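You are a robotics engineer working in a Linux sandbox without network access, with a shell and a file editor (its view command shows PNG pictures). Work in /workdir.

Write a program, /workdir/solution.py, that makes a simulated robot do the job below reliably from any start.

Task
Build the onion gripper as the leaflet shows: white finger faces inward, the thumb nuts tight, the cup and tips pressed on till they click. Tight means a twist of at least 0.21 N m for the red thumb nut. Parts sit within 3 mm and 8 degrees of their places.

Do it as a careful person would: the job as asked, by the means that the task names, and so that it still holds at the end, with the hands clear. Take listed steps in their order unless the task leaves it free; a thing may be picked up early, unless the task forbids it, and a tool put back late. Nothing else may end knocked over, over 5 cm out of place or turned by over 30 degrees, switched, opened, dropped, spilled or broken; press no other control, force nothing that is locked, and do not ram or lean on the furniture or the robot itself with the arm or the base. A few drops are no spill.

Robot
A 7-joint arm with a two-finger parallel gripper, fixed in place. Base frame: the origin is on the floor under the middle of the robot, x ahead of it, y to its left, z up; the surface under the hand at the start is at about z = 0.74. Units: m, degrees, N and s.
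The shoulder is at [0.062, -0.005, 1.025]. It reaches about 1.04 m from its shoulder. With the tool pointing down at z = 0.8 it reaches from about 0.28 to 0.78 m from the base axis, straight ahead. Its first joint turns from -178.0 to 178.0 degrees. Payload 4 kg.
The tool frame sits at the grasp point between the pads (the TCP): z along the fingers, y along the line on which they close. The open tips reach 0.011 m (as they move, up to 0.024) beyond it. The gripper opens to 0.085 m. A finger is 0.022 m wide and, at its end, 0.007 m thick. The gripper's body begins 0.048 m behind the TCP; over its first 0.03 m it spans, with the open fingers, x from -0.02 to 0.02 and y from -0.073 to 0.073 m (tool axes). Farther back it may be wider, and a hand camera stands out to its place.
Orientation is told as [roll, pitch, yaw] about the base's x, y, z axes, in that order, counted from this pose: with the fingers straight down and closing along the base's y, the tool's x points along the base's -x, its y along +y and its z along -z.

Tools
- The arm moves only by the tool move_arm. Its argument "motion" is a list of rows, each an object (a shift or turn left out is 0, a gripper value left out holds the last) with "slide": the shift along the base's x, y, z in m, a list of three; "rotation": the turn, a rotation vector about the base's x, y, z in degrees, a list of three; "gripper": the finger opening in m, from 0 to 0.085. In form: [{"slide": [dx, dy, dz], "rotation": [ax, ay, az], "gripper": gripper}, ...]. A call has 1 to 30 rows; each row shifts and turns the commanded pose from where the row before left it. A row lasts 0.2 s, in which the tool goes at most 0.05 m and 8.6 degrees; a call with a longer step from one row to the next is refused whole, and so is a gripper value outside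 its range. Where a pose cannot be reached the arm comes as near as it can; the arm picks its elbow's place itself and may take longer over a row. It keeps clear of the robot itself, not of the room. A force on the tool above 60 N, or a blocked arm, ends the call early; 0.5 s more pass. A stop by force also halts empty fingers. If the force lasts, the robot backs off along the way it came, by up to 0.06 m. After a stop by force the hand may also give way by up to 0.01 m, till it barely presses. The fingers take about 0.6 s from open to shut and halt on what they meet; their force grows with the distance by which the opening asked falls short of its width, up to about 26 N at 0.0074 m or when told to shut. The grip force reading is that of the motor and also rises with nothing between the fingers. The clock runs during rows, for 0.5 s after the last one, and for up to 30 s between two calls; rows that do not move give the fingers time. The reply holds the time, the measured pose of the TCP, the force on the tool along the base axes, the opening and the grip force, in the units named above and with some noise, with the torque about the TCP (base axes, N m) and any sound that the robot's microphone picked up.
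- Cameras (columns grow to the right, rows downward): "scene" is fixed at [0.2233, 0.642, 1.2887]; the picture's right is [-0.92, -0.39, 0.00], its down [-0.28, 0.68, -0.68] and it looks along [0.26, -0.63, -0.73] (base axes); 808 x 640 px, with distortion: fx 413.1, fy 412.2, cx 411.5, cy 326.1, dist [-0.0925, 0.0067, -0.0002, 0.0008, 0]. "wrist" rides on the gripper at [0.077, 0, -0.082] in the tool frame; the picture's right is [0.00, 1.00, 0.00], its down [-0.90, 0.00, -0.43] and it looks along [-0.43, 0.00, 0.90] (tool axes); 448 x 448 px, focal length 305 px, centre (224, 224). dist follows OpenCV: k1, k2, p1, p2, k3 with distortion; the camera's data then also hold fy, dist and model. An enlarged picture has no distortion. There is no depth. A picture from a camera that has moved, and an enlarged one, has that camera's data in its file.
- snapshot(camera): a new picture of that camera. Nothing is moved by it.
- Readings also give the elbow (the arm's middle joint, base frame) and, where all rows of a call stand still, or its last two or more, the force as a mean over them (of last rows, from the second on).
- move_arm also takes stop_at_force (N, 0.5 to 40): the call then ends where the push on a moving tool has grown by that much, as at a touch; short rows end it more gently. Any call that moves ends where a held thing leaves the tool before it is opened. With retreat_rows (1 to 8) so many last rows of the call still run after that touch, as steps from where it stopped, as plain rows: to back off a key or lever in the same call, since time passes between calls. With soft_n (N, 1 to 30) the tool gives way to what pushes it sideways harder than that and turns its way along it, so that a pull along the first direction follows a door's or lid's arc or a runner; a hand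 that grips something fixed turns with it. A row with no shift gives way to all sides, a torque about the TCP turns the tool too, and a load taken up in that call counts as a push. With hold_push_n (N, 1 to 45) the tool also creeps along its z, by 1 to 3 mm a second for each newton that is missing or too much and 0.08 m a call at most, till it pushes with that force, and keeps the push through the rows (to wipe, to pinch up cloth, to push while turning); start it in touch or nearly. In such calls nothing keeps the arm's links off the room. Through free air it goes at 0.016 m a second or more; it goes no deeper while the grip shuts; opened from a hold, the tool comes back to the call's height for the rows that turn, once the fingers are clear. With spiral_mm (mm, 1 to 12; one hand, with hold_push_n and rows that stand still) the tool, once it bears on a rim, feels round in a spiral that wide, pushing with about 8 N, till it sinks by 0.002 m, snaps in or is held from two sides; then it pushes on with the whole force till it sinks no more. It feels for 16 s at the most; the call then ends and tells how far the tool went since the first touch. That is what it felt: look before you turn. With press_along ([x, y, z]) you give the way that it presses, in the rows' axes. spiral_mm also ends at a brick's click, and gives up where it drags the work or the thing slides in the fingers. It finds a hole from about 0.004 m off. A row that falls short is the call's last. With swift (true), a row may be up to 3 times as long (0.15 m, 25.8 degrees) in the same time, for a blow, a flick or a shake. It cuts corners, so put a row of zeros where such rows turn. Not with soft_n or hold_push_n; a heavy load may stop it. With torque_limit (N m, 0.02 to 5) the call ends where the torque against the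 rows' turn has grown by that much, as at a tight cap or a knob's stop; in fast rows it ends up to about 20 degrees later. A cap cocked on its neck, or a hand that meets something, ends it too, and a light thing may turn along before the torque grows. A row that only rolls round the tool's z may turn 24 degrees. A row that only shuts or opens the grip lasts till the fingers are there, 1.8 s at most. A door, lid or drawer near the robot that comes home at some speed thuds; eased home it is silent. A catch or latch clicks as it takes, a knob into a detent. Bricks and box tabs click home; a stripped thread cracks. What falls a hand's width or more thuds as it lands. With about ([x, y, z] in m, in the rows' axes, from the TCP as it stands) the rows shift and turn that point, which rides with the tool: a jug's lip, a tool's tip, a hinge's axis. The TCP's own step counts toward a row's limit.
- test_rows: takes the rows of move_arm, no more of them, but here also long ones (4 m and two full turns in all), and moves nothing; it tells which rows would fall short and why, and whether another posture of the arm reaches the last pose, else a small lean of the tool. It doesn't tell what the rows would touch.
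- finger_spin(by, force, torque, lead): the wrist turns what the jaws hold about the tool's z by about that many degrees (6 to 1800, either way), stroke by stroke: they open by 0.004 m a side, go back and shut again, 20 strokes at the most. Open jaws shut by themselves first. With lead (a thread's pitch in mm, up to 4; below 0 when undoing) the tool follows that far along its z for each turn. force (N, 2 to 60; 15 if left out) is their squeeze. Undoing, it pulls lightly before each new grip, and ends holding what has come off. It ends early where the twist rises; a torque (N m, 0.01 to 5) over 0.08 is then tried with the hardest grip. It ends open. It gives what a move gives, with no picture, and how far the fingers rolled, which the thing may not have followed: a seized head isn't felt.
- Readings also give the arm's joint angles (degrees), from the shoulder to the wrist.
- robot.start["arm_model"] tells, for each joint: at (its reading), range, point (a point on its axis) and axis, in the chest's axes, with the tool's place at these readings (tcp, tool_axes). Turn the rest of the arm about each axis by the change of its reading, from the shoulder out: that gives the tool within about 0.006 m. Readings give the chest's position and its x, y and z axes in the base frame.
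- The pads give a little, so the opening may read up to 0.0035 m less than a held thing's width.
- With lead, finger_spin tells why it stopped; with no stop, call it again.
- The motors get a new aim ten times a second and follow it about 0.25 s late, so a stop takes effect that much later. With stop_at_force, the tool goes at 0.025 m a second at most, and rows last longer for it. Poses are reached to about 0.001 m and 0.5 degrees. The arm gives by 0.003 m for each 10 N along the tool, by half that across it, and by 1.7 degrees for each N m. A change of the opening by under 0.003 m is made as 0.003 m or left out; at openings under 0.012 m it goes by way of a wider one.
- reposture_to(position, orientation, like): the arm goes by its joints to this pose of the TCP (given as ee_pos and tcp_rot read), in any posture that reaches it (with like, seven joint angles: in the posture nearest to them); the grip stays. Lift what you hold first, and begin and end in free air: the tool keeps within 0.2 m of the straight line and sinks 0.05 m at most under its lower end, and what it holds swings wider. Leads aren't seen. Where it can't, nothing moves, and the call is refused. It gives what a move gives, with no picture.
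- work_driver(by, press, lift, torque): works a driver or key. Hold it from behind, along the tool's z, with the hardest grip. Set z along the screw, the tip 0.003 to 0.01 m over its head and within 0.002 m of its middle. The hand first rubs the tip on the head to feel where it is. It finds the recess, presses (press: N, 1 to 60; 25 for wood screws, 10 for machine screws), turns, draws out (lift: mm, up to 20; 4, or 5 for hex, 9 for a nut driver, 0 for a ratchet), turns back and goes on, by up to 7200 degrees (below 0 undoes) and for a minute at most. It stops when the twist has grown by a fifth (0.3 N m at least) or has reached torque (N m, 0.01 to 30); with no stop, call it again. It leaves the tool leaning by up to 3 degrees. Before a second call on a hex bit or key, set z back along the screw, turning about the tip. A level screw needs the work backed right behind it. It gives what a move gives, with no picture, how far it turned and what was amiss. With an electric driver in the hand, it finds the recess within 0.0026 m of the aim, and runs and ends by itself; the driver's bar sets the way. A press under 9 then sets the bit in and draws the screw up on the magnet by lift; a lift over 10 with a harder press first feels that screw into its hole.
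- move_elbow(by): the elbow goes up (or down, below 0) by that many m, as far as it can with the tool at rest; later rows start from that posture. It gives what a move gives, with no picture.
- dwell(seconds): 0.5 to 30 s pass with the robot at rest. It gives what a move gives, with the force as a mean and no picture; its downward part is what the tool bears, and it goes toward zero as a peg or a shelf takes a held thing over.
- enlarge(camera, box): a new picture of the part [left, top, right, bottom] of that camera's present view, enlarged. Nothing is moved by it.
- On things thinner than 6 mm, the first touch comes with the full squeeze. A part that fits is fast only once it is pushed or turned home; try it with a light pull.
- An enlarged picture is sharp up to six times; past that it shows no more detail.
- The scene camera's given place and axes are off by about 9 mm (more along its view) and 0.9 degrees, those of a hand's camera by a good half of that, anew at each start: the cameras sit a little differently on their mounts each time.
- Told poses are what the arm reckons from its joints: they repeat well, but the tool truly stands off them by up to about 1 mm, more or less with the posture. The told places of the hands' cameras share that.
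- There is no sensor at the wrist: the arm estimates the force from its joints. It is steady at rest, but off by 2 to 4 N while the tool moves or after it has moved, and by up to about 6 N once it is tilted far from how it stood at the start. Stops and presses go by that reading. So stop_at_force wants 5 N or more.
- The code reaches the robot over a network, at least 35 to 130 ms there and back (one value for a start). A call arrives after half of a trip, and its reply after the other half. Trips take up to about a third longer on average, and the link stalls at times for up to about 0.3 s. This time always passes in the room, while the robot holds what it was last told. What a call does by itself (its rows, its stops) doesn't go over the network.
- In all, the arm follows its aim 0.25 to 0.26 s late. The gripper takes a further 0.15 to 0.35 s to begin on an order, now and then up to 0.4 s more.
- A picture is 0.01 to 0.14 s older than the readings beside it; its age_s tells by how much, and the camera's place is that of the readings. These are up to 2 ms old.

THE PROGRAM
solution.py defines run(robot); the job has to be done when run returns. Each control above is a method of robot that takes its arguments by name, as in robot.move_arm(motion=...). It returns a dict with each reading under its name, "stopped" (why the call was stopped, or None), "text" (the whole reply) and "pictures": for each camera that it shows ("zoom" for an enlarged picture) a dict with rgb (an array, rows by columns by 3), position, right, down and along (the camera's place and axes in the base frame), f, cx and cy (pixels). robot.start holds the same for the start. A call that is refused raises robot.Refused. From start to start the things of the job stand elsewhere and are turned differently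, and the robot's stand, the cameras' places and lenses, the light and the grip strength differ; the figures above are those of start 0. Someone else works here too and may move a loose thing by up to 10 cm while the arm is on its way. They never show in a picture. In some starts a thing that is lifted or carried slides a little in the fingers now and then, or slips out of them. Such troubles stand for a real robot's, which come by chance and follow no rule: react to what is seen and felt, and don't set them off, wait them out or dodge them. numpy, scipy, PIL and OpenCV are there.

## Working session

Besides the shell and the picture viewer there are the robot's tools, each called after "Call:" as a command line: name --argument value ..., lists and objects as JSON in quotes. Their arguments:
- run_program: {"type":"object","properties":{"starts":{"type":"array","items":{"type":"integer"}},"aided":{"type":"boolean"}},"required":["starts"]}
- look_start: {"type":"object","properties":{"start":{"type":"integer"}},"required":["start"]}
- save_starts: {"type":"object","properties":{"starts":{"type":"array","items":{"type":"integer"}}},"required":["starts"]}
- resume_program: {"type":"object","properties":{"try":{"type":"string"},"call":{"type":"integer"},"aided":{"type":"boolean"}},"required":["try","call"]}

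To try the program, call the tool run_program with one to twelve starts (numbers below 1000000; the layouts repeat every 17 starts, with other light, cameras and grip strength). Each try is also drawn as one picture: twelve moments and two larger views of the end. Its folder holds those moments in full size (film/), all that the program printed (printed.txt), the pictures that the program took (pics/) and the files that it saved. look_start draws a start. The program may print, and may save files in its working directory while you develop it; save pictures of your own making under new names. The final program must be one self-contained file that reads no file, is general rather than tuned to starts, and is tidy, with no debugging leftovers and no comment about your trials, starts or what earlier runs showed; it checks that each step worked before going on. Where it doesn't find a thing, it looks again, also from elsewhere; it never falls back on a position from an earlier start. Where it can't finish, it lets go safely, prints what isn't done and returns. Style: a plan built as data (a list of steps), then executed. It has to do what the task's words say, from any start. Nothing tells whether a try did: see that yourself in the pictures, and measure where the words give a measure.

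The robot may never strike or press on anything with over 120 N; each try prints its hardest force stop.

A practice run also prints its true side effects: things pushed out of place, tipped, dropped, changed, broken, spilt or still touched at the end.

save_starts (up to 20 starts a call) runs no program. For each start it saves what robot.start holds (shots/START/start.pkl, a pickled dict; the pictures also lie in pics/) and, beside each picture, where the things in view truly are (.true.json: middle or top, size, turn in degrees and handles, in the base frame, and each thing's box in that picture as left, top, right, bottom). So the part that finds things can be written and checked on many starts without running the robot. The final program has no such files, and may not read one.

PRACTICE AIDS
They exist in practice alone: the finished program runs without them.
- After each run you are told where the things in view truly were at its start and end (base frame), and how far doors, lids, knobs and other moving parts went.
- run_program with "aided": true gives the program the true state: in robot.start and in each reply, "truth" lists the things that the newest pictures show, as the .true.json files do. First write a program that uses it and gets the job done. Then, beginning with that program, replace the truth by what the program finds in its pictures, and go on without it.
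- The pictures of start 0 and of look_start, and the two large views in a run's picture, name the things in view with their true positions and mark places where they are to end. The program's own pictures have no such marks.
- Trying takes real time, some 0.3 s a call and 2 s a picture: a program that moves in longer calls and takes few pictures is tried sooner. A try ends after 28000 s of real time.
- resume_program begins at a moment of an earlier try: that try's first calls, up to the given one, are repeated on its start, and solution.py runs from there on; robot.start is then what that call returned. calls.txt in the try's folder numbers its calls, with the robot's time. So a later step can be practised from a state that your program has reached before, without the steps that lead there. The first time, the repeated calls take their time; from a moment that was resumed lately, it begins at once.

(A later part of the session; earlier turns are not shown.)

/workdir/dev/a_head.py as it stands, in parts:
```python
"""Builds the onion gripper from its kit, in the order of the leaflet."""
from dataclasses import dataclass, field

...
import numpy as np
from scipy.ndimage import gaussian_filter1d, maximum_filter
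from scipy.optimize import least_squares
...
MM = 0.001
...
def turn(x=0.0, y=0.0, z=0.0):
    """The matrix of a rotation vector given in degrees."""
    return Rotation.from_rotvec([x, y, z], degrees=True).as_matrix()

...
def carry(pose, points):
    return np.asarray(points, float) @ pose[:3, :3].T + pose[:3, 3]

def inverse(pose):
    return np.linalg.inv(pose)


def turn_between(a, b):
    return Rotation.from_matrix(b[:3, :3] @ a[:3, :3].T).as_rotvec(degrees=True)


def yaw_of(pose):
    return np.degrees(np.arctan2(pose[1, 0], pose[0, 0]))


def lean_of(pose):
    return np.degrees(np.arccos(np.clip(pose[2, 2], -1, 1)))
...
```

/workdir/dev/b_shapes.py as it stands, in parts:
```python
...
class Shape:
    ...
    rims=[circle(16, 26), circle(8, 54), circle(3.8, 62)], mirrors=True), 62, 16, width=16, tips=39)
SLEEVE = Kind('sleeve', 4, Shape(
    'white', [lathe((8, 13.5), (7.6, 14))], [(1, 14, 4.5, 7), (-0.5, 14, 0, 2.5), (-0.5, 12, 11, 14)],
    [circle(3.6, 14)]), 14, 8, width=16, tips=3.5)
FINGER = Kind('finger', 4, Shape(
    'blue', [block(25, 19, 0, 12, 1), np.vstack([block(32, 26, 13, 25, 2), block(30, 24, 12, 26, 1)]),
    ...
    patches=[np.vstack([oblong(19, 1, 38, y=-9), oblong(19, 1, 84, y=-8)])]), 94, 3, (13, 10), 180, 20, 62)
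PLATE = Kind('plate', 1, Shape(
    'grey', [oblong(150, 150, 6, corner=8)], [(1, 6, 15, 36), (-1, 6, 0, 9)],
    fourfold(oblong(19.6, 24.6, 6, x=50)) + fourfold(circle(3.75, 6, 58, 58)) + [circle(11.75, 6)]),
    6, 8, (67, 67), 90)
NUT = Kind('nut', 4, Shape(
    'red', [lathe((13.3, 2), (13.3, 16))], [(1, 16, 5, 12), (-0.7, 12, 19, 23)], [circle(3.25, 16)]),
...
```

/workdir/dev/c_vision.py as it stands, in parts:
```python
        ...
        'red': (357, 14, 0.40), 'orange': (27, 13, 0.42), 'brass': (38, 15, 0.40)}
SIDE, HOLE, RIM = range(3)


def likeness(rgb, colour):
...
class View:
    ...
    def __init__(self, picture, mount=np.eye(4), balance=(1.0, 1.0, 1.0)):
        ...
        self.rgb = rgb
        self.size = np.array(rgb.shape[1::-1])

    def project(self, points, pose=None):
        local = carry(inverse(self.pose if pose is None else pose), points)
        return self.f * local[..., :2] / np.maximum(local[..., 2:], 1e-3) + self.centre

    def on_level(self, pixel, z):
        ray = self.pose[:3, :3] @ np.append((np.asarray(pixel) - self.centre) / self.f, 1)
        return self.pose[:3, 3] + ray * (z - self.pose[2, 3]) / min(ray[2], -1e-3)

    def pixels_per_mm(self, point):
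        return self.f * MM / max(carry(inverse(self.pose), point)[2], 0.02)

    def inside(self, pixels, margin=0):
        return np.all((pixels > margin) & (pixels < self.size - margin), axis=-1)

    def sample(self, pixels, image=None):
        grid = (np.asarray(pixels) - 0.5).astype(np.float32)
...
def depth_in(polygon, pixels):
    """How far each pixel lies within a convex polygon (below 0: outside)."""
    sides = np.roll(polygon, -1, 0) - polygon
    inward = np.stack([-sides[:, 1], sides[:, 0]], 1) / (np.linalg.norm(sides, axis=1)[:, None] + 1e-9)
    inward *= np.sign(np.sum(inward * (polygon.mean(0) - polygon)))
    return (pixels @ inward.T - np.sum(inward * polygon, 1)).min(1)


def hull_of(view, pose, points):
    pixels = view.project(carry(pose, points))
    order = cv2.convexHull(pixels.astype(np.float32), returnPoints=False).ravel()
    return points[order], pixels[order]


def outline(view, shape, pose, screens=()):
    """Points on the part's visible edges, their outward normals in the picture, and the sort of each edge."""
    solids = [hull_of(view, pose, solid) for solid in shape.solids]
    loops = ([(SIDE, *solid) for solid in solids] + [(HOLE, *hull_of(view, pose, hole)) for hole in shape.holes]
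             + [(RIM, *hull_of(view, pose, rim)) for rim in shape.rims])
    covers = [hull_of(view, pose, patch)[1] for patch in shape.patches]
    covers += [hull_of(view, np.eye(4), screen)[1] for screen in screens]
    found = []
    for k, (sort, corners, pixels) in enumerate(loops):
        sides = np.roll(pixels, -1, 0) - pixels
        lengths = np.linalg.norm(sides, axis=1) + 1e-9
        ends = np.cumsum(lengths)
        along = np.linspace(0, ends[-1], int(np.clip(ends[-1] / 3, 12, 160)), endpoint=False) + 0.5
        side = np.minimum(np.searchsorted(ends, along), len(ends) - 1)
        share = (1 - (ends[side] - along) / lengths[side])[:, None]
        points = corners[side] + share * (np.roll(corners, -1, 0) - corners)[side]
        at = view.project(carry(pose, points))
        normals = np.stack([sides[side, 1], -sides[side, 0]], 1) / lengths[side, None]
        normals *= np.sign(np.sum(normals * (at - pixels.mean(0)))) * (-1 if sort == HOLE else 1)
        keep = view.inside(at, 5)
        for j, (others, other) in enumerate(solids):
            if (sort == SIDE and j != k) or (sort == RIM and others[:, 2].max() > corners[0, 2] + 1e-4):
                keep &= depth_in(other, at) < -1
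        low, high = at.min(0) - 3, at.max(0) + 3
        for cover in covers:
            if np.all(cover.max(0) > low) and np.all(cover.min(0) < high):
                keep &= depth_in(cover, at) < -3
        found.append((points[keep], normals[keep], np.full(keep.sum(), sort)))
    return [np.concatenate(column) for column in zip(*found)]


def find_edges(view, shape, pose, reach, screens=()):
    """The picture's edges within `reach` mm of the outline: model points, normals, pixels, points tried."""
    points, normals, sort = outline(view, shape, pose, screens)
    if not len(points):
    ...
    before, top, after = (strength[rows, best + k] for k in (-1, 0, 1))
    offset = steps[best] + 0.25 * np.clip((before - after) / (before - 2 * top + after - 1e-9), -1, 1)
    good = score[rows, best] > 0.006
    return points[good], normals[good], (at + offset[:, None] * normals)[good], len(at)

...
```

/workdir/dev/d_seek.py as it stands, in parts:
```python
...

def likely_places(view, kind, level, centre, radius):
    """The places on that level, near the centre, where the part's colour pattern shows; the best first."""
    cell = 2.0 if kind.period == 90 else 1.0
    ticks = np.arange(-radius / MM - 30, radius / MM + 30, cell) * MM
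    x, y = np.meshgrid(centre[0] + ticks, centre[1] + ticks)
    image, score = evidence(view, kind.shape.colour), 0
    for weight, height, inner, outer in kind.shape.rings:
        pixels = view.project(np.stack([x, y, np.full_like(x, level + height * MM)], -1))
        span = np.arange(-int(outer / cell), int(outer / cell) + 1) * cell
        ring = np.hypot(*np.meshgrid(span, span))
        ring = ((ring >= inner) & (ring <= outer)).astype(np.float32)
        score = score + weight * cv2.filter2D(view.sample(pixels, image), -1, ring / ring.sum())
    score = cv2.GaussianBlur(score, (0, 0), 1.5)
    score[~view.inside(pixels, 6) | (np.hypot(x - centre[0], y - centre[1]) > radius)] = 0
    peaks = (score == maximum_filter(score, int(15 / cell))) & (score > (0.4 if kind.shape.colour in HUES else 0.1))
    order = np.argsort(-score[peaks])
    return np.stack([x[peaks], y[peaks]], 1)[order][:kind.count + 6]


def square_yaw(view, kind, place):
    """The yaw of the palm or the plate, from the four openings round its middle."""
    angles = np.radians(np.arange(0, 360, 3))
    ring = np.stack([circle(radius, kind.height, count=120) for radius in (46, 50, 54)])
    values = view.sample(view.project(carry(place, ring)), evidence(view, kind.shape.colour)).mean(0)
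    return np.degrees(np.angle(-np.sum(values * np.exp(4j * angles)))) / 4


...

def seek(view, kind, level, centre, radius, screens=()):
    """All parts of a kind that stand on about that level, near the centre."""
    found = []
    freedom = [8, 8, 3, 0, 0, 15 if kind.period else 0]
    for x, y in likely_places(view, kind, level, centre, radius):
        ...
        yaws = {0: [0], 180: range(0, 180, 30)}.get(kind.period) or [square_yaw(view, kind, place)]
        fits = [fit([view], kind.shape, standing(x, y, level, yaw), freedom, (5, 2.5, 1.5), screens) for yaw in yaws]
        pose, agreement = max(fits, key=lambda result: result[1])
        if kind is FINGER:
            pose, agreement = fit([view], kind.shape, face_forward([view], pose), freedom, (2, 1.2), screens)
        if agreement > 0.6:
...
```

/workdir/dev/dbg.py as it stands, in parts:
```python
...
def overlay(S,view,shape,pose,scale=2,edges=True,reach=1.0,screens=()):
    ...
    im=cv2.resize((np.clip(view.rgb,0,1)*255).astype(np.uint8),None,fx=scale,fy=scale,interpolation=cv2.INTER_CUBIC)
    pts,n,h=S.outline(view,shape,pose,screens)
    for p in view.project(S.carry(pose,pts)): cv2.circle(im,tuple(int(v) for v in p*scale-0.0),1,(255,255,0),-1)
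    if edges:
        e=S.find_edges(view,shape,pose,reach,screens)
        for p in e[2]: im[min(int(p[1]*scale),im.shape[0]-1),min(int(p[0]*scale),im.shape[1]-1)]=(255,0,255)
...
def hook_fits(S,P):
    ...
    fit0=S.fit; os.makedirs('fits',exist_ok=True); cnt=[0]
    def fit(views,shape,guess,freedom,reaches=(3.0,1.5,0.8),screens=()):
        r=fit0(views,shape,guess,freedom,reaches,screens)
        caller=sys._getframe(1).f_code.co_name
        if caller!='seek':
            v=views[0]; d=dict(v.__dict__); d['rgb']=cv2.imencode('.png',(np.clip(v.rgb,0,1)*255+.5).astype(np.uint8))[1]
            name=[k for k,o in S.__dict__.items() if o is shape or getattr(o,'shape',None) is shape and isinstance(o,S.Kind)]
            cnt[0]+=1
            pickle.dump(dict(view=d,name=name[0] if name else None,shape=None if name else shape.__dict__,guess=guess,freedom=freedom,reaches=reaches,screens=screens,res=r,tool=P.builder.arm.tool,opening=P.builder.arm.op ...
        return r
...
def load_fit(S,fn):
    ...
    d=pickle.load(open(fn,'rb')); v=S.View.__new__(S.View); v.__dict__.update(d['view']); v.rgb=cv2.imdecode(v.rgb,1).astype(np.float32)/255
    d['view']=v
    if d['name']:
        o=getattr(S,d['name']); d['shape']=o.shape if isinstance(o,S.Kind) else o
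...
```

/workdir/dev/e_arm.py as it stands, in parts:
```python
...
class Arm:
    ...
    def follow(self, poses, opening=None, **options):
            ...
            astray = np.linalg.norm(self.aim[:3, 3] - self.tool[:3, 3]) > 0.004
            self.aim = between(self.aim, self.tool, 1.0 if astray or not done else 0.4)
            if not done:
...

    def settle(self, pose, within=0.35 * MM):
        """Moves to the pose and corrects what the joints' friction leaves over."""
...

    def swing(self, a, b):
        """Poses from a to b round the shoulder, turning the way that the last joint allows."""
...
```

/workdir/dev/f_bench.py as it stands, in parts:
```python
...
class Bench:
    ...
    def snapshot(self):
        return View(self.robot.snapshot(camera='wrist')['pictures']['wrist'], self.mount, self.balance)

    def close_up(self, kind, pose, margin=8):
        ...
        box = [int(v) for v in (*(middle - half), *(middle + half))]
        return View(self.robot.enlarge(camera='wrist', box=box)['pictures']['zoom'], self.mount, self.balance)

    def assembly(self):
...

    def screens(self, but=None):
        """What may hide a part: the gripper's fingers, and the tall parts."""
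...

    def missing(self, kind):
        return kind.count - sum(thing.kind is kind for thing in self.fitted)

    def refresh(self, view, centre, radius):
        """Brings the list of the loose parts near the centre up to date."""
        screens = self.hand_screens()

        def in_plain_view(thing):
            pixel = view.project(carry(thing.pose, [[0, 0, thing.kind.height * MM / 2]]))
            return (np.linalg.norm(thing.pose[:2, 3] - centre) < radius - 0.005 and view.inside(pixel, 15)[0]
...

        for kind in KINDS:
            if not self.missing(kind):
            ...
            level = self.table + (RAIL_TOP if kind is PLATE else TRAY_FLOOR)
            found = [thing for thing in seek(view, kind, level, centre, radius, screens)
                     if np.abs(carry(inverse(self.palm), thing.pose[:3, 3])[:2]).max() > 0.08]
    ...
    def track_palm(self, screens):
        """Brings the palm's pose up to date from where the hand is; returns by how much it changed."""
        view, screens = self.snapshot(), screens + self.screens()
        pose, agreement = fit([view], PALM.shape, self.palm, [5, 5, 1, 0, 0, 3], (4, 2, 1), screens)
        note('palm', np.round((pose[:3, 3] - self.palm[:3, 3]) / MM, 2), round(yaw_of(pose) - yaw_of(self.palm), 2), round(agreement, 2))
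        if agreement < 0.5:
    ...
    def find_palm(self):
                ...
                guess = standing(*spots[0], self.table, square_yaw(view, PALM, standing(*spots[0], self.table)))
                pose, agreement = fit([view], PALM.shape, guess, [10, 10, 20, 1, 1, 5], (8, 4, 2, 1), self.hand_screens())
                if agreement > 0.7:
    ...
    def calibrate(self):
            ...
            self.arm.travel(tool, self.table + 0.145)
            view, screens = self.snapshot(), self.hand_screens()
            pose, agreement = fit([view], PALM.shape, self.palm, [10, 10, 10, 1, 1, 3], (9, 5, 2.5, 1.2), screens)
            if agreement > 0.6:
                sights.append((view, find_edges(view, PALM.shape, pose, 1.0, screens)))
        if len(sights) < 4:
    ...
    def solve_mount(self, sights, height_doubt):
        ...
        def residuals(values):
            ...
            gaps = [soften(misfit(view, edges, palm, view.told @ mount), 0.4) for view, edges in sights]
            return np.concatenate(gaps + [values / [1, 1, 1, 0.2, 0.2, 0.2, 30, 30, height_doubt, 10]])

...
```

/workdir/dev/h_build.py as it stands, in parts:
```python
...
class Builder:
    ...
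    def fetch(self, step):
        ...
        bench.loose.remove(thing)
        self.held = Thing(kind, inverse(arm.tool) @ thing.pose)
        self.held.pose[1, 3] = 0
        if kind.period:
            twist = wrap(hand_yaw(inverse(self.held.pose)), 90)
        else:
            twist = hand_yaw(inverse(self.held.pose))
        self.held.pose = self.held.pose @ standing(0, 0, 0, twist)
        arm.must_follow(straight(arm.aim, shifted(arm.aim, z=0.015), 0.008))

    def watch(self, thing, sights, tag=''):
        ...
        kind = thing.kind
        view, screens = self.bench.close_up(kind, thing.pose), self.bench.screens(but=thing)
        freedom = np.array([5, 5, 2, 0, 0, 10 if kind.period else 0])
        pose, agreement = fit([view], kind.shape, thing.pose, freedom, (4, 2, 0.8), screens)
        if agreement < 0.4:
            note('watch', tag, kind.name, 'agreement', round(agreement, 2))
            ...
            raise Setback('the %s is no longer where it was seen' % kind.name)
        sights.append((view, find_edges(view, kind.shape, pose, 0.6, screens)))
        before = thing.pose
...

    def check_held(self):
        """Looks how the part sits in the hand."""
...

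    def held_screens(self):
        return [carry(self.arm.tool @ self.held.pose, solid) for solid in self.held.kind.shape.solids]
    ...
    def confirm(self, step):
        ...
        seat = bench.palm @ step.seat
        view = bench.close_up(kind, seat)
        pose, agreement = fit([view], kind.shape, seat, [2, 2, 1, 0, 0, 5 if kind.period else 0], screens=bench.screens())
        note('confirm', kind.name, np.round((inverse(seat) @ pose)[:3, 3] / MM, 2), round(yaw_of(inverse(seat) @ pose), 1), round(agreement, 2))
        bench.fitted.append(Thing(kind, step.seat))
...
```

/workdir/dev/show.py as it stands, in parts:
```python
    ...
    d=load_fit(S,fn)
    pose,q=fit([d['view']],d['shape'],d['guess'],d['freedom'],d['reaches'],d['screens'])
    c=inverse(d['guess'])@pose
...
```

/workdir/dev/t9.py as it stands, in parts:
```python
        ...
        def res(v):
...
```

Call:
run_program --starts '[13]'

```text
start 13: the program ran to its end; ended at 57 s after 56 calls; force stops 0; side effects: none; picture: runs/008_start13/film.png
truly, at the start (base frame, m): gripper palm middle [0.473, 0.261, 0.774], turned -165.0 degrees; bellows finger middle [0.302, 0.524, 0.791], turned 126.0 degrees; bellows finger middle [0.215, 0.545, 0.791], turned 45.0 degrees; bellows finger middle [0.346, 0.486, 0.791], turned -47.0 degrees; bellows finger middle [0.389, 0.441, 0.791], turned -47.0 degrees; spacer sleeve middle [0.551, 0.111, 0.751], turned -45.0 degrees; spacer sleeve middle [0.595, 0.067, 0.751], turned -45.0 degrees; spacer sleeve middle [0.639, 0.023, 0.751], turned -45.0 degrees; spacer sleeve middle [0.681, -0.046, 0.751], turned -133.0 degrees; suction stem middle [0.239, 0.496, 0.775], turned -47.0 degrees; clamp plate middle [0.705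, 0.133, 0.761], turned -45.0 degrees; red thumb nut middle [0.511, 0.069, 0.752], turned -45.0 degrees; finger tip middle [0.266, 0.457, 0.756], turned 67.0 degrees; red thumb nut middle [0.554, 0.026, 0.752], turned -45.0 degrees; finger tip middle [0.19, 0.483, 0.756], turned -37.0 degrees; red thumb nut middle [0.598, -0.018, 0.752], turned -45.0 degrees
truly, at the end (base frame, m): gripper palm middle [0.473, 0.261, 0.774], turned -165.0 degrees; bellows finger middle [0.302, 0.524, 0.791], turned 126.0 degrees; bellows finger middle [0.215, 0.545, 0.791], turned 45.0 degrees; bellows finger middle [0.346, 0.486, 0.791], turned -47.0 degrees; bellows finger middle [0.389, 0.441, 0.791], turned -47.0 degrees; spacer sleeve middle [0.551, 0.111, 0.751], turned -45.0 degrees; spacer sleeve middle [0.595, 0.067, 0.751], turned -45.0 degrees; spacer sleeve middle [0.639, 0.023, 0.751], turned -45.0 degrees; spacer sleeve middle [0.681, -0.046, 0.751], turned -133.0 degrees; suction stem middle [0.239, 0.496, 0.775], turned -47.0 degrees; clamp plate middle [0.705, 0.133, 0.761], turned -45.0 degrees; red thumb nut middle [0.511, 0.069, 0.752], turned -45.0 degrees; finger tip middle [0.266, 0.457, 0.756], turned 67.0 degrees; red thumb nut middle [0.554, 0.026, 0.752], turned -45.0 degrees; finger tip middle [0.19, 0.483, 0.756], turned -37.0 degrees; red thumb nut middle [0.598, -0.018, 0.752], turned -45.0 degrees
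arrive ([-0.4, -0.7, 0.9], [0.3, 0.1, -0.2])
zero ([-0.1, -0.4, 1.4], [0.2, -0.0, 0.0])
zero ([-0.1, -0.4, 1.4], [0.3, -0.0, -0.0])
[0.3, 0, 0] [-0.4, -0.4, 1.4] | [0.3, 0, 0] [-0.7, -0.4, 1.4] | [0.3, 0, 0] [0.0, -0.8, 1.4] | [-0.3, 0, 0] [0.3, -0.8, 1.4] | [-0.3, 0, 0] [-0.1, -0.2, 1.7] | [-0.3, 0, 0] [0.4, -0.5, 1.4] | [-0.3, 0, 0] [-0.3, -0.4, 1.4] | [0, 0.3, 0] [-0.3, -0.7, 1.5] | [0, 0.3, 0] [-0.3, -1.0, 1.4] | [0, 0.3, 0] [0.0, -0.1, 1.4] | [0, 0.3, 0] [-0.1, -0.5, 1.3] | [0, -0.3, 0] [-0.1, -0.3, 1.3] | [0, -0.3, 0] [-0.1, -0.0, 1.3] | [0, -0.3, 0] [-0.4, -0.9, 1.2] | [0, -0.3, 0] [-0.4, -0.4, 1.3] | [0, -0.3, 0] [-0.4, -0.1, 1.2] | 
down ([0.2, -0.2, 1.3], [0.3, -0.0, -0.0])
down ([0.3, -0.1, 0.8], [0.3, 0.1, -0.0])
down ([-0.1, -0.1, 1.2], [0.3, 0.1, -0.0])
servo ([0.2, -0.2, 0.6], [0.3, -0.0, -0.0])
servo ([0.0, -0.2, 1.5], [0.3, -0.0, -0.0])
servo ([0.3, -0.3, 1.1], [0.3, 0.1, -0.0])
servo ([-0.9, 0.2, 1.3], [0.3, -0.0, -0.0])
servo ([0.2, -0.1, 1.1], [0.3, -0.0, -0.0])
guarded ([0.5, -0.3, 1.1], [0.3, 0.1, -0.0])
arrive ([-0.1, 0.2, -56.5], [-0.31, 0.06, -0.1])
zero ([-0.5, 0.1, -55.8], [-0.19, -0.12, -0.3])
zero ([-0.5, 0.1, -55.7], [-0.19, -0.12, -0.3])
[0.3, 0, 0] [0.1, -0.1, -55.9] | [0.3, 0, 0] [-0.2, 0.1, -55.8] | [0.3, 0, 0] [-0.5, 0.1, -55.8] | [-0.3, 0, 0] [-0.2, 0.1, -55.8] | [-0.3, 0, 0] [0.1, 0.1, -55.8] | [-0.3, 0, 0] [0.4, 0.1, -55.8] | [-0.3, 0, 0] [-0.0, 0.5, -55.5] | [0, 0.3, 0] [0.1, 0.1, -55.6] | [0, 0.3, 0] [-0.0, 0.8, -55.8] | [0, 0.3, 0] [-0.0, 0.3, -55.9] | [0, 0.3, 0] [0.1, 0.0, -55.8] | [0, -0.3, 0] [0.1, 0.3, -55.8] | [0, -0.3, 0] [0.1, 0.6, -55.8] | [0, -0.3, 0] [-0.0, -0.3, -55.8] | [0, -0.3, 0] [-0.0, 0.1, -55.7] | [0, -0.3, 0] [-0.1, 0.4, -55.8] | 
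down ([-0.1, 0.4, -55.9], [-0.22, 0.01, -0.3])
down ([0.1, 0.2, -56.3], [-0.22, 0.01, -0.3])
down ([0.3, 0.2, -56.5], [-0.22, 0.01, -0.3])
servo ([0.3, 0.2, -56.4], [-0.22, 0.01, -0.3])
servo ([-0.7, -0.7, -55.4], [-0.14, -0.04, -0.3])
servo ([0.4, 0.8, -55.9], [-0.19, -0.12, -0.3])
servo ([0.3, -0.4, -56.1], [-0.19, -0.12, -0.3])
servo ([-0.8, 0.1, -55.8], [-0.14, -0.04, -0.3])
guarded ([-0.4, -0.2, -56.0], [-0.22, 0.01, -0.3])
```

```bash
cd /workdir; cp dev/sol_dev.py solution.py; python - <<'E'
p='/workdir/dev/c_vision.py'; s=open(p).read()
old=s[s.index('def hull_of('):]
new='''def hull_of(view, pose, points):
    pixels = view.project(carry(pose, points))
    order = cv2.convexHull(pixels.astype(np.float32), returnPoints=False).ravel()
    return points[order], pixels[order]


def outline(view, shape, pose):
    """Points on the part's visible edges, their outward normals in the picture, and the sort of each edge."""
    solids = [hull_of(view, pose, solid) for solid in shape.solids]
    loops = ([(SIDE, *solid) for solid in solids] + [(HOLE, *hull_of(view, pose, hole)) for hole in shape.holes]
             + [(RIM, *hull_of(view, pose, rim)) for rim in shape.rims])
    patches = [hull_of(view, pose, patch)[1] for patch in shape.patches]
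    found = []
    for k, (sort, corners, pixels) in enumerate(loops):
        following = np.arange(1, len(pixels) + 1) % len(pixels)
        sides = pixels[following] - pixels
        lengths = np.hypot(*sides.T) + 1e-9
        ends = np.cumsum(lengths)
        count = int(min(max(ends[-1] / 3, 12), 160))
        along = (np.arange(count) + 0.5) * ends[-1] / count
        side = np.searchsorted(ends, along)
        points = corners[side] + (1 - (ends[side] - along) / lengths[side])[:, None] * (corners[following] - corners)[side]
        at = view.project(carry(pose, points))
        normals = sides[side, ::-1] * [1, -1] / lengths[side, None] * (-1 if sort == HOLE else 1)
        keep = view.shows(at)
        for j, (others, other) in enumerate(solids):
            if (sort == SIDE and j != k) or (sort == RIM and others[:, 2].max() > corners[0, 2] + 1e-4):
                keep &= depth_in(other, at) < -1
        for patch in patches if sort == SIDE else ():
            keep &= depth_in(patch, at) < -3
        found.append((points[keep], normals[keep], np.full(keep.sum(), sort)))
    return [np.concatenate(column) for column in zip(*found)]


def find_edges(view, shape, pose, reach):
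    """The picture's edges within `reach` mm of the outline: model points, normals, pixels, points tried."""
    points, normals, sort = outline(view, shape, pose)
    if not len(points):
        return points, normals, normals, 0
    at, sort = view.project(carry(pose, points)), sort[:, None]
    span = max(2.0, reach * view.pixels_per_mm(pose[:3, 3]))
    steps = np.arange(-np.ceil(span) - 4, np.ceil(span) + 4.1, 0.5)
    line = at[:, None] + steps[:, None] * normals[:, None]
    across = normals[:, None, ::-1] * [1, -1]
    profile = sum(view.sample(line + k * across) for k in (-1, 0, 1)) / 3
    slope = gaussian_filter1d(profile, 1.8, axis=1, order=1)
    strength, gate = np.linalg.norm(slope, axis=2), 1.0
    if not shape.mirrors:
        like = likeness(profile, shape.colour)
        darkening = np.maximum(-slope.mean(2), 0) * 1.7
        strength = np.where(sort == HOLE, darkening, strength)
        gate = np.roll(like, 7, 1) * np.where(sort == SIDE, 1 - np.roll(like, -7, 1), 1)
    peak = (strength >= np.roll(strength, 1, 1)) & (strength > np.roll(strength, -1, 1))
    score = strength * gate * peak * (np.abs(steps) <= span) * view.inside(line, 2)
    best = np.clip((score * (1 - 0.4 * np.abs(steps) / span)).argmax(1), 1, len(steps) - 2)
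    rows = np.arange(len(at))
    before, top, after = (strength[rows, best + k] for k in (-1, 0, 1))
    offset = steps[best] + 0.25 * np.clip((before - after) / (before - 2 * top + after - 1e-9), -1, 1)
    good = score[rows, best] > 0.006
    return points[good], normals[good], (at + offset[:, None] * normals)[good], len(at)


def misfit(view, edges, pose, camera=None):
    """How far (mm) each found edge lies from the outline of the part at that pose."""
    points, normals, pixels, _ = edges
    gap = np.sum((view.project(carry(pose, points), camera) - pixels) * normals, 1)
    return gap / view.pixels_per_mm(pose[:3, 3])


def misfit_slopes(view, edges, pose):
    """How the misfit changes as the part is nudged."""
    points, normals, _, _ = edges
    relative = inverse(view.pose) @ pose
    local = carry(relative, points)
    pull = np.column_stack([normals, -np.sum(normals * local[:, :2], 1) / local[:, 2]]) * view.f / local[:, 2:]
    pull = pull @ relative[:3, :3] / view.pixels_per_mm(pose[:3, 3])
    return np.hstack([pull * MM, np.radians(np.cross(points, pull))])


def soften(residuals, scale):
    """Residuals reshaped so that their squares follow a Cauchy loss."""
    return np.sign(residuals) * np.sqrt(np.log1p((residuals / scale) ** 2))


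def solve_pose(sights, guess, freedom, scale=0.25, start=None):
    """The pose that best fits the edges found in some views.

    `freedom` tells how far each of the pose's six values may plausibly be off; 0 holds it fixed.
    """
    freedom = np.asarray(freedom, float)
    free = freedom > 0
    values = offset(guess, guess if start is None else start) * free
    for _ in range(8):
        pose = nudged(guess, values)
        gaps = np.concatenate([misfit(view, edges, pose) for view, edges in sights])
        slopes = np.vstack([misfit_slopes(view, edges, pose) for view, edges in sights])[:, free]
        weighted = slopes.T * EDGE_WEIGHT / (scale ** 2 + gaps ** 2)
        step = np.linalg.solve(weighted @ slopes + np.diag(freedom[free] ** -2),
                               weighted @ gaps + values[free] / freedom[free] ** 2)
        values[free] -= step
        if np.abs(step).max() < 0.02:
            break
    return nudged(guess, values)


def fit(view, shape, guess, freedom, reaches=(3.0, 1.5, 0.8)):
    """Fits a pose to the picture's edges; returns it with the share of the outline that agrees."""
    pose = guess
    for reach in reaches:
        edges = find_edges(view, shape, pose, reach)
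        if len(edges[0]) < 12:
            return guess, 0.0
        pose = solve_pose([(view, edges)], guess, freedom, reach / 3, pose)
    near = max(0.5, 1 / view.pixels_per_mm(pose[:3, 3]))
    return pose, np.sum(np.abs(misfit(view, edges, pose)) < near) / edges[3]
'''
s=s.replace(old,new).replace("SIDE, HOLE, RIM = range(3)\n","SIDE, HOLE, RIM = range(3)\nEDGE_WEIGHT = 0.1                 # neighbouring points of an edge share their errors\n")
s=s.replace("        self.size = np.array(rgb.shape[1::-1])\n","""        self.size = np.array(rgb.shape[1::-1])
        self.open = np.pad(np.ones(self.size[::-1] - 10, np.uint8), 5)

    def behind(self, solids):
        \"\"\"This view without what the solids hide.\"\"\"
        view = copy(self)
        view.open = self.open.copy()
        for solid in solids:
            corners = cv2.convexHull(np.clip(self.project(solid), -5000, 5000).astype(np.int32))
            cv2.fillConvexPoly(view.open, corners, 0)
            cv2.polylines(view.open, [corners], True, 0, 6)
        return view

    def shows(self, pixels):
        column, row = np.clip(pixels, 0, self.size - 1).astype(int).T
        return self.open[row, column] > 0
""")
s=s.replace("""    sides = np.roll(polygon, -1, 0) - polygon
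    inward = np.stack([-sides[:, 1], sides[:, 0]], 1) / (np.linalg.norm(sides, axis=1)[:, None] + 1e-9)
    inward *= np.sign(np.sum(inward * (polygon.mean(0) - polygon)))
""","""    sides = np.diff(polygon, axis=0, append=polygon[:1])
    inward = sides[:, ::-1] * [-1, 1] / (np.hypot(*sides.T)[:, None] + 1e-9)
""")
s=s.replace("    offset = steps[best]","    shift = steps[best]").replace("(at + offset[:, None]","(at + shift[:, None]")
open(p,'w').write(s)

p='/workdir/dev/a_head.py'; s=open(p).read()
s=s.replace("from dataclasses","from copy import copy\nfrom dataclasses")
s=s.replace("return Rotation.from_rotvec([x, y, z], degrees=True).as_matrix()","return cv2.Rodrigues(np.radians([x, y, z]))[0]")
s=s.replace("    return np.linalg.inv(pose)\n","    return frame(-pose[:3, 3] @ pose[:3, :3], pose[:3, :3].T)\n")
s=s.replace("    return Rotation.from_matrix(b[:3, :3] @ a[:3, :3].T).as_rotvec(degrees=True)\n","""    return Rotation.from_matrix(b[:3, :3] @ a[:3, :3].T).as_rotvec(degrees=True)


def offset(a, b):
    \"\"\"The nudge that takes pose a to pose b.\"\"\"
    change = inverse(a) @ b
    return np.append(change[:3, 3] / MM, turn_between(np.eye(4), change))
""")
open(p,'w').write(s)

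p='/workdir/dev/d_seek.py'; s=open(p).read()
s=s.replace("def seek(view, kind, level, centre, radius, screens=()):","def seek(view, kind, level, centre, radius):")
s=s.replace("fit([view], kind.shape, standing(x, y, level, yaw), freedom, (5, 2.5, 1.5), screens)","fit(view, kind.shape, standing(x, y, level, yaw), freedom, (5, 2.5, 1.5))")
s=s.replace("fit([view], kind.shape, face_forward([view], pose), freedom, (2, 1.2), screens)","fit(view, kind.shape, face_forward([view], pose), freedom, (2, 1.2))")
s=s.replace("freedom = [8, 8, 3, 0","freedom = [8, 8, 1, 0")
open(p,'w').write(s)

p='/workdir/dev/b_shapes.py'; s=open(p).read()
old=s[s.index("SLEEVE = Kind"):s.index("FINGER = Kind")]
s=s.replace(old,"""SLEEVE = Kind('sleeve', 4, Shape(
    'white', [lathe((8, 0.3), (8, 14))], [(1, 14, 4.5, 7), (-0.5, 14, 0, 2.5), (-0.5, 12, 11, 14)],
    patches=[circle(8.2, 14)], rims=[circle(7.6, 14), circle(3.52, 14)], mirrors=True), 14, 8, width=16, tips=3.5)
""")
old=s[s.index("PLATE = Kind"):s.index("NUT = Kind")]
s=s.replace(old,"""PLATE = Kind('plate', 1, Shape(
    'grey', [oblong(150, 150, 6, corner=8)], [(1, 6, 15, 36), (-1, 6, 0, 9)],
    rims=fourfold(oblong(19.6, 24.6, 6, x=50)) + fourfold(circle(3.75, 6, 58, 58)) + [circle(11.75, 6)],
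    mirrors=True), 6, 8, (67, 67), 90)
""")
open(p,'w').write(s)

p='/workdir/dev/f_bench.py'; s=open(p).read()
s=s.replace("""        return View(self.robot.snapshot(camera='wrist')['pictures']['wrist'], self.mount, self.balance)
""","""        picture = self.robot.snapshot(camera='wrist')['pictures']['wrist']
        return View(picture, self.mount, self.balance).behind(self.hand_screens())
""")
s=s.replace("""        return View(self.robot.enlarge(camera='wrist', box=box)['pictures']['zoom'], self.mount, self.balance)
""","""        picture = self.robot.enlarge(camera='wrist', box=box)['pictures']['zoom']
        return View(picture, self.mount, self.balance).behind(self.hand_screens())
""")
old=s[s.index("    def screens(self"):s.index("    def missing")]
s=s.replace(old,'''    def screens(self, pose):
        """The tall parts that may hide something at the pose."""
        eye = (self.arm.tool @ CAMERA)[:2, 3]
        return [carry(thing.pose, solid) for thing in self.loose + self.assembly() for solid in thing.kind.shape.solids
                if thing.kind in (FINGER, STEM) and apart(thing.pose, pose) > 0.01
                and np.linalg.norm(thing.pose[:2, 3] - eye) < np.linalg.norm(pose[:2, 3] - eye) + 0.01]

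''')
s=s.replace("""        screens = self.hand_screens()

        def in_plain""","""        def in_plain""")
old=s[s.index("            pixel = view.project(carry(thing.pose"):s.index("        for kind in KINDS")]
s=s.replace(old,"""            pixels = view.project(carry(thing.pose, np.vstack(thing.kind.shape.solids)))
            return np.linalg.norm(thing.pose[:2, 3] - centre) < radius - 0.005 and view.shows(pixels).all()

""")
s=s.replace("centre, radius, screens)","centre, radius)")
s=s.replace("""        view, screens = self.snapshot(), screens + self.screens()
        pose, agreement = fit([view], PALM.shape, self.palm, [5, 5, 1, 0, 0, 3], (4, 2, 1), screens)
""","""        fitted = [carry(thing.pose, solid) for thing in self.assembly() for solid in thing.kind.shape.solids]
        view = self.snapshot().behind(screens + fitted)
        pose, agreement = fit(view, PALM.shape, self.palm, [5, 5, 1, 0, 0, 3], (4, 2, 1))
""")
s=s.replace("fit([view], PALM.shape, guess, [10, 10, 20, 1, 1, 5], (8, 4, 2, 1), self.hand_screens())","fit(view, PALM.shape, guess, [10, 10, 20, 1, 1, 5], (8, 4, 2, 1))")
s=s.replace("view, screens = self.snapshot(), self.hand_screens()","view = self.snapshot()")
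s=s.replace("fit([view], PALM.shape, self.palm, [10, 10, 10, 1, 1, 3], (9, 5, 2.5, 1.2), screens)","fit(view, PALM.shape, self.palm, [20, 20, 20, 2, 2, 3], (9, 5, 2.5, 1.2))").replace("pose, 1.0, screens)","pose, 1.0)")
s=s.replace("values / [1, 1, 1, 0.2, 0.2, 0.2, 30","values / [2, 2, 2, 0.3, 0.3, 0.3, 30")
open(p,'w').write(s)

p='/workdir/dev/e_arm.py'; s=open(p).read()
old=s[s.index("    def settle("):s.index("    def swing(")]
s=s.replace(old,'''    def settle(self, pose, within=0.45 * MM):
        """Moves to the pose and corrects what the joints' friction leaves over."""
        self.must_follow(straight(self.aim, pose, 0.012))
        for _ in range(4):
            miss, twist = pose[:3, 3] - self.tool[:3, 3], turn_between(self.tool, pose)
            if np.linalg.norm(miss * [1, 1, 0.5]) < within and np.linalg.norm(twist) < 0.5:
                break
            self.command([{'slide': (0.5 * miss).tolist(), 'rotation': (0.5 * twist).tolist()}])
        self.aim = between(pose, self.tool, 0.3)

''').replace("1.0 if astray or not done else 0.4","1.0 if astray or not done else 0.3")
open(p,'w').write(s)

p='/workdir/dev/h_build.py'; s=open(p).read()
s=s.replace("""        view, screens = self.bench.close_up(kind, thing.pose), self.bench.screens(but=thing)
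        freedom = np.array([5, 5, 2, 0, 0, 10 if kind.period else 0])
        pose, agreement = fit([view], kind.shape, thing.pose, freedom, (4, 2, 0.8), screens)
""","""        view = self.bench.close_up(kind, thing.pose).behind(self.bench.screens(thing.pose))
        freedom = np.array([5, 5, 2, 0, 0, 10 if kind.period else 0])
        pose, agreement = fit(view, kind.shape, thing.pose, freedom, (4, 2, 0.8))
""").replace("pose, 0.6, screens)","pose, 0.6)")
old=s[s.index("        self.held = Thing(kind, inverse(arm.tool) @ thing.pose)"):s.index("        arm.must_follow(straight(arm.aim, shifted(arm.aim, z=0.015)")]
s=s.replace(old,"""        self.held = Thing(kind, inverse(arm.tool) @ thing.pose)
        self.held.pose[1, 3] = 0
        twist = hand_yaw(inverse(self.held.pose))
        self.held.pose = self.held.pose @ standing(0, 0, 0, wrap(twist, 90) if kind.period else twist)
        self.check_held(lifted=False)
""")
old=s[s.index("    def check_held("):s.index("    def held_screens")]
s=s.replace(old,'''    def check_held(self, lifted=True):
        """Looks how the part sits in the hand."""
        arm, kind = self.arm, self.held.kind
        guess = arm.tool @ self.held.pose
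        view = self.bench.close_up(kind, guess)
        closing = np.abs(self.held.pose[1, :2]) > 0.7
        pose, agreement = fit(view, kind.shape, guess, [2, 2, 0, 0, 0, 1.5 if kind.period else 0])
        note('held', kind.name, np.round(offset(guess, pose), 2), round(agreement, 2), arm.opening)
        freedom = [*np.where(closing, 0.5, 5), 5, *np.where(closing, 5, 0.5), 1.5 if kind.period else 0]
        pose2, agreement2 = fit(view, kind.shape, guess, freedom)
        note('    free', np.round(offset(guess, pose2), 2), round(agreement2, 2))
        if lifted and np.linalg.norm(offset(guess, pose)[:3]) > 0.4:
            pose, agreement = pose2, agreement2
        if agreement < 0.4:
            raise Setback('the %s is not seen well in the hand' % kind.name)
        self.held.pose = inverse(arm.tool) @ pose

''')
s=s.replace("""        view = bench.close_up(kind, seat)
        pose, agreement = fit([view], kind.shape, seat, [2, 2, 1, 0, 0, 5 if kind.period else 0], screens=bench.screens())
""","""        view = bench.close_up(kind, seat).behind(bench.screens(seat))
        pose, agreement = fit(view, kind.shape, seat, [2, 2, 1, 0, 0, 5 if kind.period else 0])
""")
open(p,'w').write(s)

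p='/workdir/dev/dbg.py'; s=open(p).read()
s=s.replace("S.outline(view,shape,pose,screens)","S.outline(view,shape,pose)").replace("pose,reach,screens)","pose,reach)")
s=s.replace("def fit(views,shape,guess,freedom,reaches=(3.0,1.5,0.8),screens=()):","def fit(v,shape,guess,freedom,reaches=(3.0,1.5,0.8)):").replace("fit0(views,shape,guess,freedom,reaches,screens)","fit0(v,shape,guess,freedom,reaches)").replace("v=views[0]; ","").replace("screens=screens,","")
s=s.replace("d['rgb']=cv2.imencode('.png',(np.clip(v.rgb,0,1)*255+.5).astype(np.uint8))[1]","d['rgb']=cv2.imencode('.png',(np.clip(v.rgb,0,1)*255+.5).astype(np.uint8))[1]; d['open']=cv2.imencode('.png',v.open)[1]")
s=s.replace("    d['view']=v\n","    v.open=cv2.imdecode(v.open,0) if hasattr(v,'open') else np.pad(np.ones((438,438),np.uint8),5)\n    if 'screens' in d: v=v.behind(d['screens'])\n    d['view']=v\n")
open(p,'w').write(s)
p='/workdir/dev/show.py'; s=open(p).read()
s=s.replace("fit([d['view']]","fit(d['view']").replace(",d['screens'])",")").replace(",screens=d['screens']","")
open(p,'w').write(s)
E
time python dev/show.py 3 runs/007_start{13,3}/fits/*SLEEVE* runs/007_start13/fits/*STEM*  runs/007_start13/fits/*track*| cut -c1-120
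cat > dev/t10.py <<'E'
import sys; sys.path.insert(0,'/workdir/dev')
from dbg import *
S=load_all(*FILES)
from sol import *
import cProfile,pstats
def main():
  for s in (13,16):
    mount,bal,table,palm,L=pickle.load(open('/workdir/runs/005_start%d/log.pkl'%s,'rb'))
    for n,p,d,scr in L:
        v=View.__new__(View); v.__dict__.update(d); v.open=np.pad(np.ones((438,438),np.uint8),5); v=v.behind(scr)
        t0=time.process_time(); out=[]
        for k in KINDS:
            out+=['%s%.2f'%(k.name[:2],t.q) for t in seek(v,k,table+(RAIL_TOP if k is PLATE else TRAY_FLOOR),p,0.22)]
        print(s,n,round(time.process_time()-t0,2),*out)
cProfile.run('main()','/tmp/prof'); pstats.Stats('/tmp/prof').sort_stats('cumtime').print_stats(14)
E
python dev/t10.py | cut -c1-170 | grep -v '^$'
```

```text
0064_015_watch_SLEEVE.pkl was 0.87 now 0.91 [ 1.12 -0.02  2.7 ] [0. 0. 0.]
0067_016_watch_SLEEVE.pkl was 1.00 now 0.99 [0.64 0.07 2.52] [0. 0. 0.]
0069_017_watch_SLEEVE.pkl was 1.00 now 1.00 [-0.27 -0.07 -0.64] [0. 0. 0.]
0077_019_check_held_SLEEVE.pkl was 0.80 now 0.92 [-0.09 -0.    0.43] [-0.  -0.2  0. ]
0056_015_watch_SLEEVE.pkl was 0.98 now 0.95 [ 0.87 -0.02  2.11] [0. 0. 0.]
0059_016_watch_SLEEVE.pkl was 1.00 now 0.97 [ 0.39 -0.05  1.03] [0. 0. 0.]
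0061_017_watch_SLEEVE.pkl was 1.00 now 1.00 [ 0.2  -0.17  0.46] [0. 0. 0.]
0074_019_check_held_SLEEVE.pkl was 0.58 now 0.91 [ 0.07 -0.12  0.81] [ 0.  -0.2  0. ]
0028_008_watch_STEM.pkl was 0.97 now 0.97 [-0.21  0.04  0.65] [0. 0. 0.]
0031_009_watch_STEM.pkl was 0.98 now 0.98 [-0.33  0.07  0.22] [0. 0. 0.]
0033_010_watch_STEM.pkl was 0.99 now 0.99 [-0.08  0.04  0.4 ] [0. 0. 0.]
0046_012_check_held_STEM.pkl was 0.96 now 0.97 [ 0.78 -0.35  0.66] [-0.4 -0.   0. ]
0057_014_confirm_STEM.pkl was 0.98 now 0.98 [-0.24 -0.6   0.48] [0. 0. 0.]
0043_011_track_palm_PALM.pkl was 0.99 now 0.99 [-0.07  0.1   0.19] [0. 0. 0.]
0047_013_track_palm_PALM.pkl was 0.99 now 0.98 [-0.04  0.09  0.03] [ 0.  0. -0.]
0074_018_track_palm_PALM.pkl was 0.82 now 0.82 [-0.27 -0.17 -0.54] [0. 0. 0.]
0078_020_track_palm_PALM.pkl was 0.77 now 0.75 [ 0.19 -0.21  0.34] [0. 0. 0.]
13 nut 8.64 sl0.94 sl1.00 sl1.00 sl0.97 pl1.00 nu0.89 nu0.84 nu0.96 nu0.93
13 finger 5.59 st0.87 fi1.00 fi1.00 fi0.96 fi0.95 cu0.96 ti1.00 ti1.00 ti1.00 ti0.85
13 tip 4.57 st0.92 fi0.98 fi0.97 fi0.93 cu0.86 ti1.00 ti0.97 ti0.97 ti0.96
16 nut 3.69 sl1.00 sl1.00 sl0.83 sl0.92 pl1.00 nu0.93 nu0.86 nu0.98 nu0.95
16 finger 4.57 fi0.91 fi0.95 fi0.80 fi0.98 cu0.76 ti0.97 ti1.00 ti0.93 ti1.00
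16 tip 5.53 st0.93 fi0.78 cu0.84 ti1.00 ti1.00 ti0.81
Fri Dec 25 15:08:16 2026    /tmp/prof
         1405925 function calls in 40.105 seconds
   Ordered by: cumulative time
   List reduced from 282 to 14 due to restriction <14>
   ncalls  tottime  percall  cumtime  percall filename:lineno(function)
        1    0.000    0.000   40.105   40.105 {built-in method builtins.exec}
        1    0.000    0.000   40.105   40.105 <string>:1(<module>)
        1    0.004    0.004   40.105   40.105 /workdir/dev/t10.py:6(main)
       42    0.133    0.003   37.720    0.898 sol:429(seek)
       42    0.763    0.018   26.035    0.620 sol:387(likely_places)
    12074    2.105    0.000   11.090    0.001 sol:235(project)
      102   10.594    0.104   10.594    0.104 {filter2D}
      258    0.023    0.000   10.459    0.041 sol:366(fit)
    36675    9.009    0.000    9.038    0.000 sol:42(carry)
      718    0.439    0.001    5.469    0.008 sol:295(find_edges)
      683    0.556    0.001    4.906    0.007 sol:345(solve_pose)
      718    0.805    0.001    3.276    0.005 sol:267(outline)
        2    2.370    1.185    2.370    1.185 {built-in method _pickle.load}
       78    0.054    0.001    1.826    0.023 sol:379(evidence)
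real	0m8.565s
user	0m6.002s
sys	0m0.514s
```

```bash
cd /workdir; python - <<'E'
p='/workdir/dev/d_seek.py'; s=open(p).read()
old=s[s.index('def likely_places('):s.index('def square_yaw')]
new='''def likely_places(view, kind, level, centre, radius):
    """The places on that level, near the centre, where the part's colour pattern shows; the best first."""
    cell = {PALM: 3.0, PLATE: 3.0, SLEEVE: 1.25}.get(kind, 2.0)
    count = int((radius / MM + kind.shape.rings[-1][3]) / cell)
    lens = np.array([[view.f, 0, view.centre[0] - 0.5], [0, view.f, view.centre[1] - 0.5], [0, 0, 1]])
    corner = np.asarray(centre) - count * cell * MM

    def from_above(image, height):
        grid = np.array([[cell * MM, 0, corner[0]], [0, cell * MM, corner[1]], [0, 0, level + height * MM], [0, 0, 1]])
        return cv2.warpPerspective(image, lens @ inverse(view.pose)[:3] @ grid, (2 * count + 1,) * 2,
                                   flags=cv2.INTER_LINEAR | cv2.WARP_INVERSE_MAP)

    image, score = evidence(view, kind.shape.colour), 0
    for weight, height, inner, outer in kind.shape.rings:
        span = np.arange(-int(outer / cell), int(outer / cell) + 1) * cell
        ring = np.hypot(*np.meshgrid(span, span))
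        ring = ((ring >= inner) & (ring <= outer)).astype(np.float32)
        score = score + weight * cv2.filter2D(from_above(image, height), -1, ring / ring.sum())
    score = cv2.GaussianBlur(score, (0, 0), 1.5 / cell) * from_above(view.open, kind.height / 2)
    peaks = score == cv2.dilate(score, np.ones((int(15 / cell) | 1,) * 2, np.uint8))
    rows, columns = np.nonzero(peaks & (score > (0.4 if kind.shape.colour in HUES else 0.1)))
    places = (corner + np.column_stack([columns, rows]) * cell * MM)[np.argsort(-score[rows, columns])]
    return places[np.linalg.norm(places - centre, axis=1) < radius][:kind.count + 6]


'''
s=s.replace(old,new)
open(p,'w').write(s)
p='/workdir/dev/a_head.py'; s=open(p).read()
s=s.replace("gaussian_filter1d, maximum_filter","gaussian_filter1d")
s=s.replace("    return np.asarray(points, float) @ pose[:3, :3].T + pose[:3, 3]","    return np.asarray(points, float) @ pose[:3, :3].T + pose[:3, 3]")
open(p,'w').write(s)
E
python dev/t10.py | cut -c1-170 | grep -v '^$'; OPENBLAS_NUM_THREADS=1 python dev/t10.py | cut -c1-170 | head -8; nproc; uptime
```

```text
13 nut 1.38 sl0.94 sl1.00 sl1.00 sl0.97 pl1.00 nu0.89 nu0.96 nu0.84 nu0.93
13 finger 3.08 st0.87 fi1.00 fi1.00 fi0.96 fi0.95 cu0.96 ti1.00 ti1.00 ti1.00 ti0.85
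13 tip 2.85 st0.92 fi0.98 fi0.90 cu0.86 ti1.00 ti0.97 ti0.97 ti0.96
16 nut 1.09 sl1.00 sl1.00 sl0.92 sl0.83 pl1.00 nu0.93 nu0.98 nu0.86 nu0.95
16 finger 2.7 sl0.86 fi0.91 fi0.95 fi0.80 fi0.98 cu0.76 ti0.97 ti1.00 ti0.93 ti1.00
16 tip 2.39 st0.93 fi0.73 cu0.84 ti1.00 ti1.00 ti0.81
Fri Dec 25 15:08:57 2026    /tmp/prof
         1365485 function calls in 17.521 seconds
   Ordered by: cumulative time
   List reduced from 277 to 14 due to restriction <14>
   ncalls  tottime  percall  cumtime  percall filename:lineno(function)
        1    0.000    0.000   17.521   17.521 {built-in method builtins.exec}
        1    0.000    0.000   17.521   17.521 <string>:1(<module>)
        1    0.002    0.002   17.521   17.521 /workdir/dev/t10.py:6(main)
       42    0.099    0.002   17.487    0.416 sol:435(seek)
      256    0.037    0.000   11.668    0.046 sol:366(fit)
      711    0.505    0.001    6.285    0.009 sol:295(find_edges)
      672    0.600    0.001    5.262    0.008 sol:345(solve_pose)
       42    0.059    0.001    4.335    0.103 sol:387(likely_places)
      711    0.920    0.001    3.715    0.005 sol:267(outline)
      102    2.996    0.029    2.996    0.029 {filter2D}
       78    0.046    0.001    1.986    0.025 sol:379(evidence)
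     3704    0.329    0.000    1.811    0.000 sol:330(misfit_slopes)
    34467    1.502    0.000    1.502    0.000 {method 'reduce' of 'numpy.ufunc' objects}
       36    0.111    0.003    1.298    0.036 sol:412(square_yaw)
13 nut 1.05 sl0.94 sl1.00 sl1.00 sl0.97 pl1.00 nu0.89 nu0.96 nu0.84 nu0.93
13 finger 2.56 st0.87 fi1.00 fi1.00 fi0.96 fi0.95 cu0.96 ti1.00 ti1.00 ti1.00 ti0.85
13 tip 2.56 st0.92 fi0.98 fi0.90 cu0.86 ti1.00 ti0.97 ti0.97 ti0.96
16 nut 1.03 sl1.00 sl1.00 sl0.92 sl0.83 pl1.00 nu0.93 nu0.98 nu0.86 nu0.95
16 finger 2.6 sl0.86 fi0.91 fi0.95 fi0.80 fi0.98 cu0.76 ti0.97 ti1.00 ti0.93 ti1.00
16 tip 2.44 st0.93 fi0.73 cu0.84 ti1.00 ti1.00 ti0.81
Fri Dec 25 15:09:12 2026    /tmp/prof

2
 15:09:12 up 47 min,  0 users,  load average: 0.83, 0.66, 0.51
```

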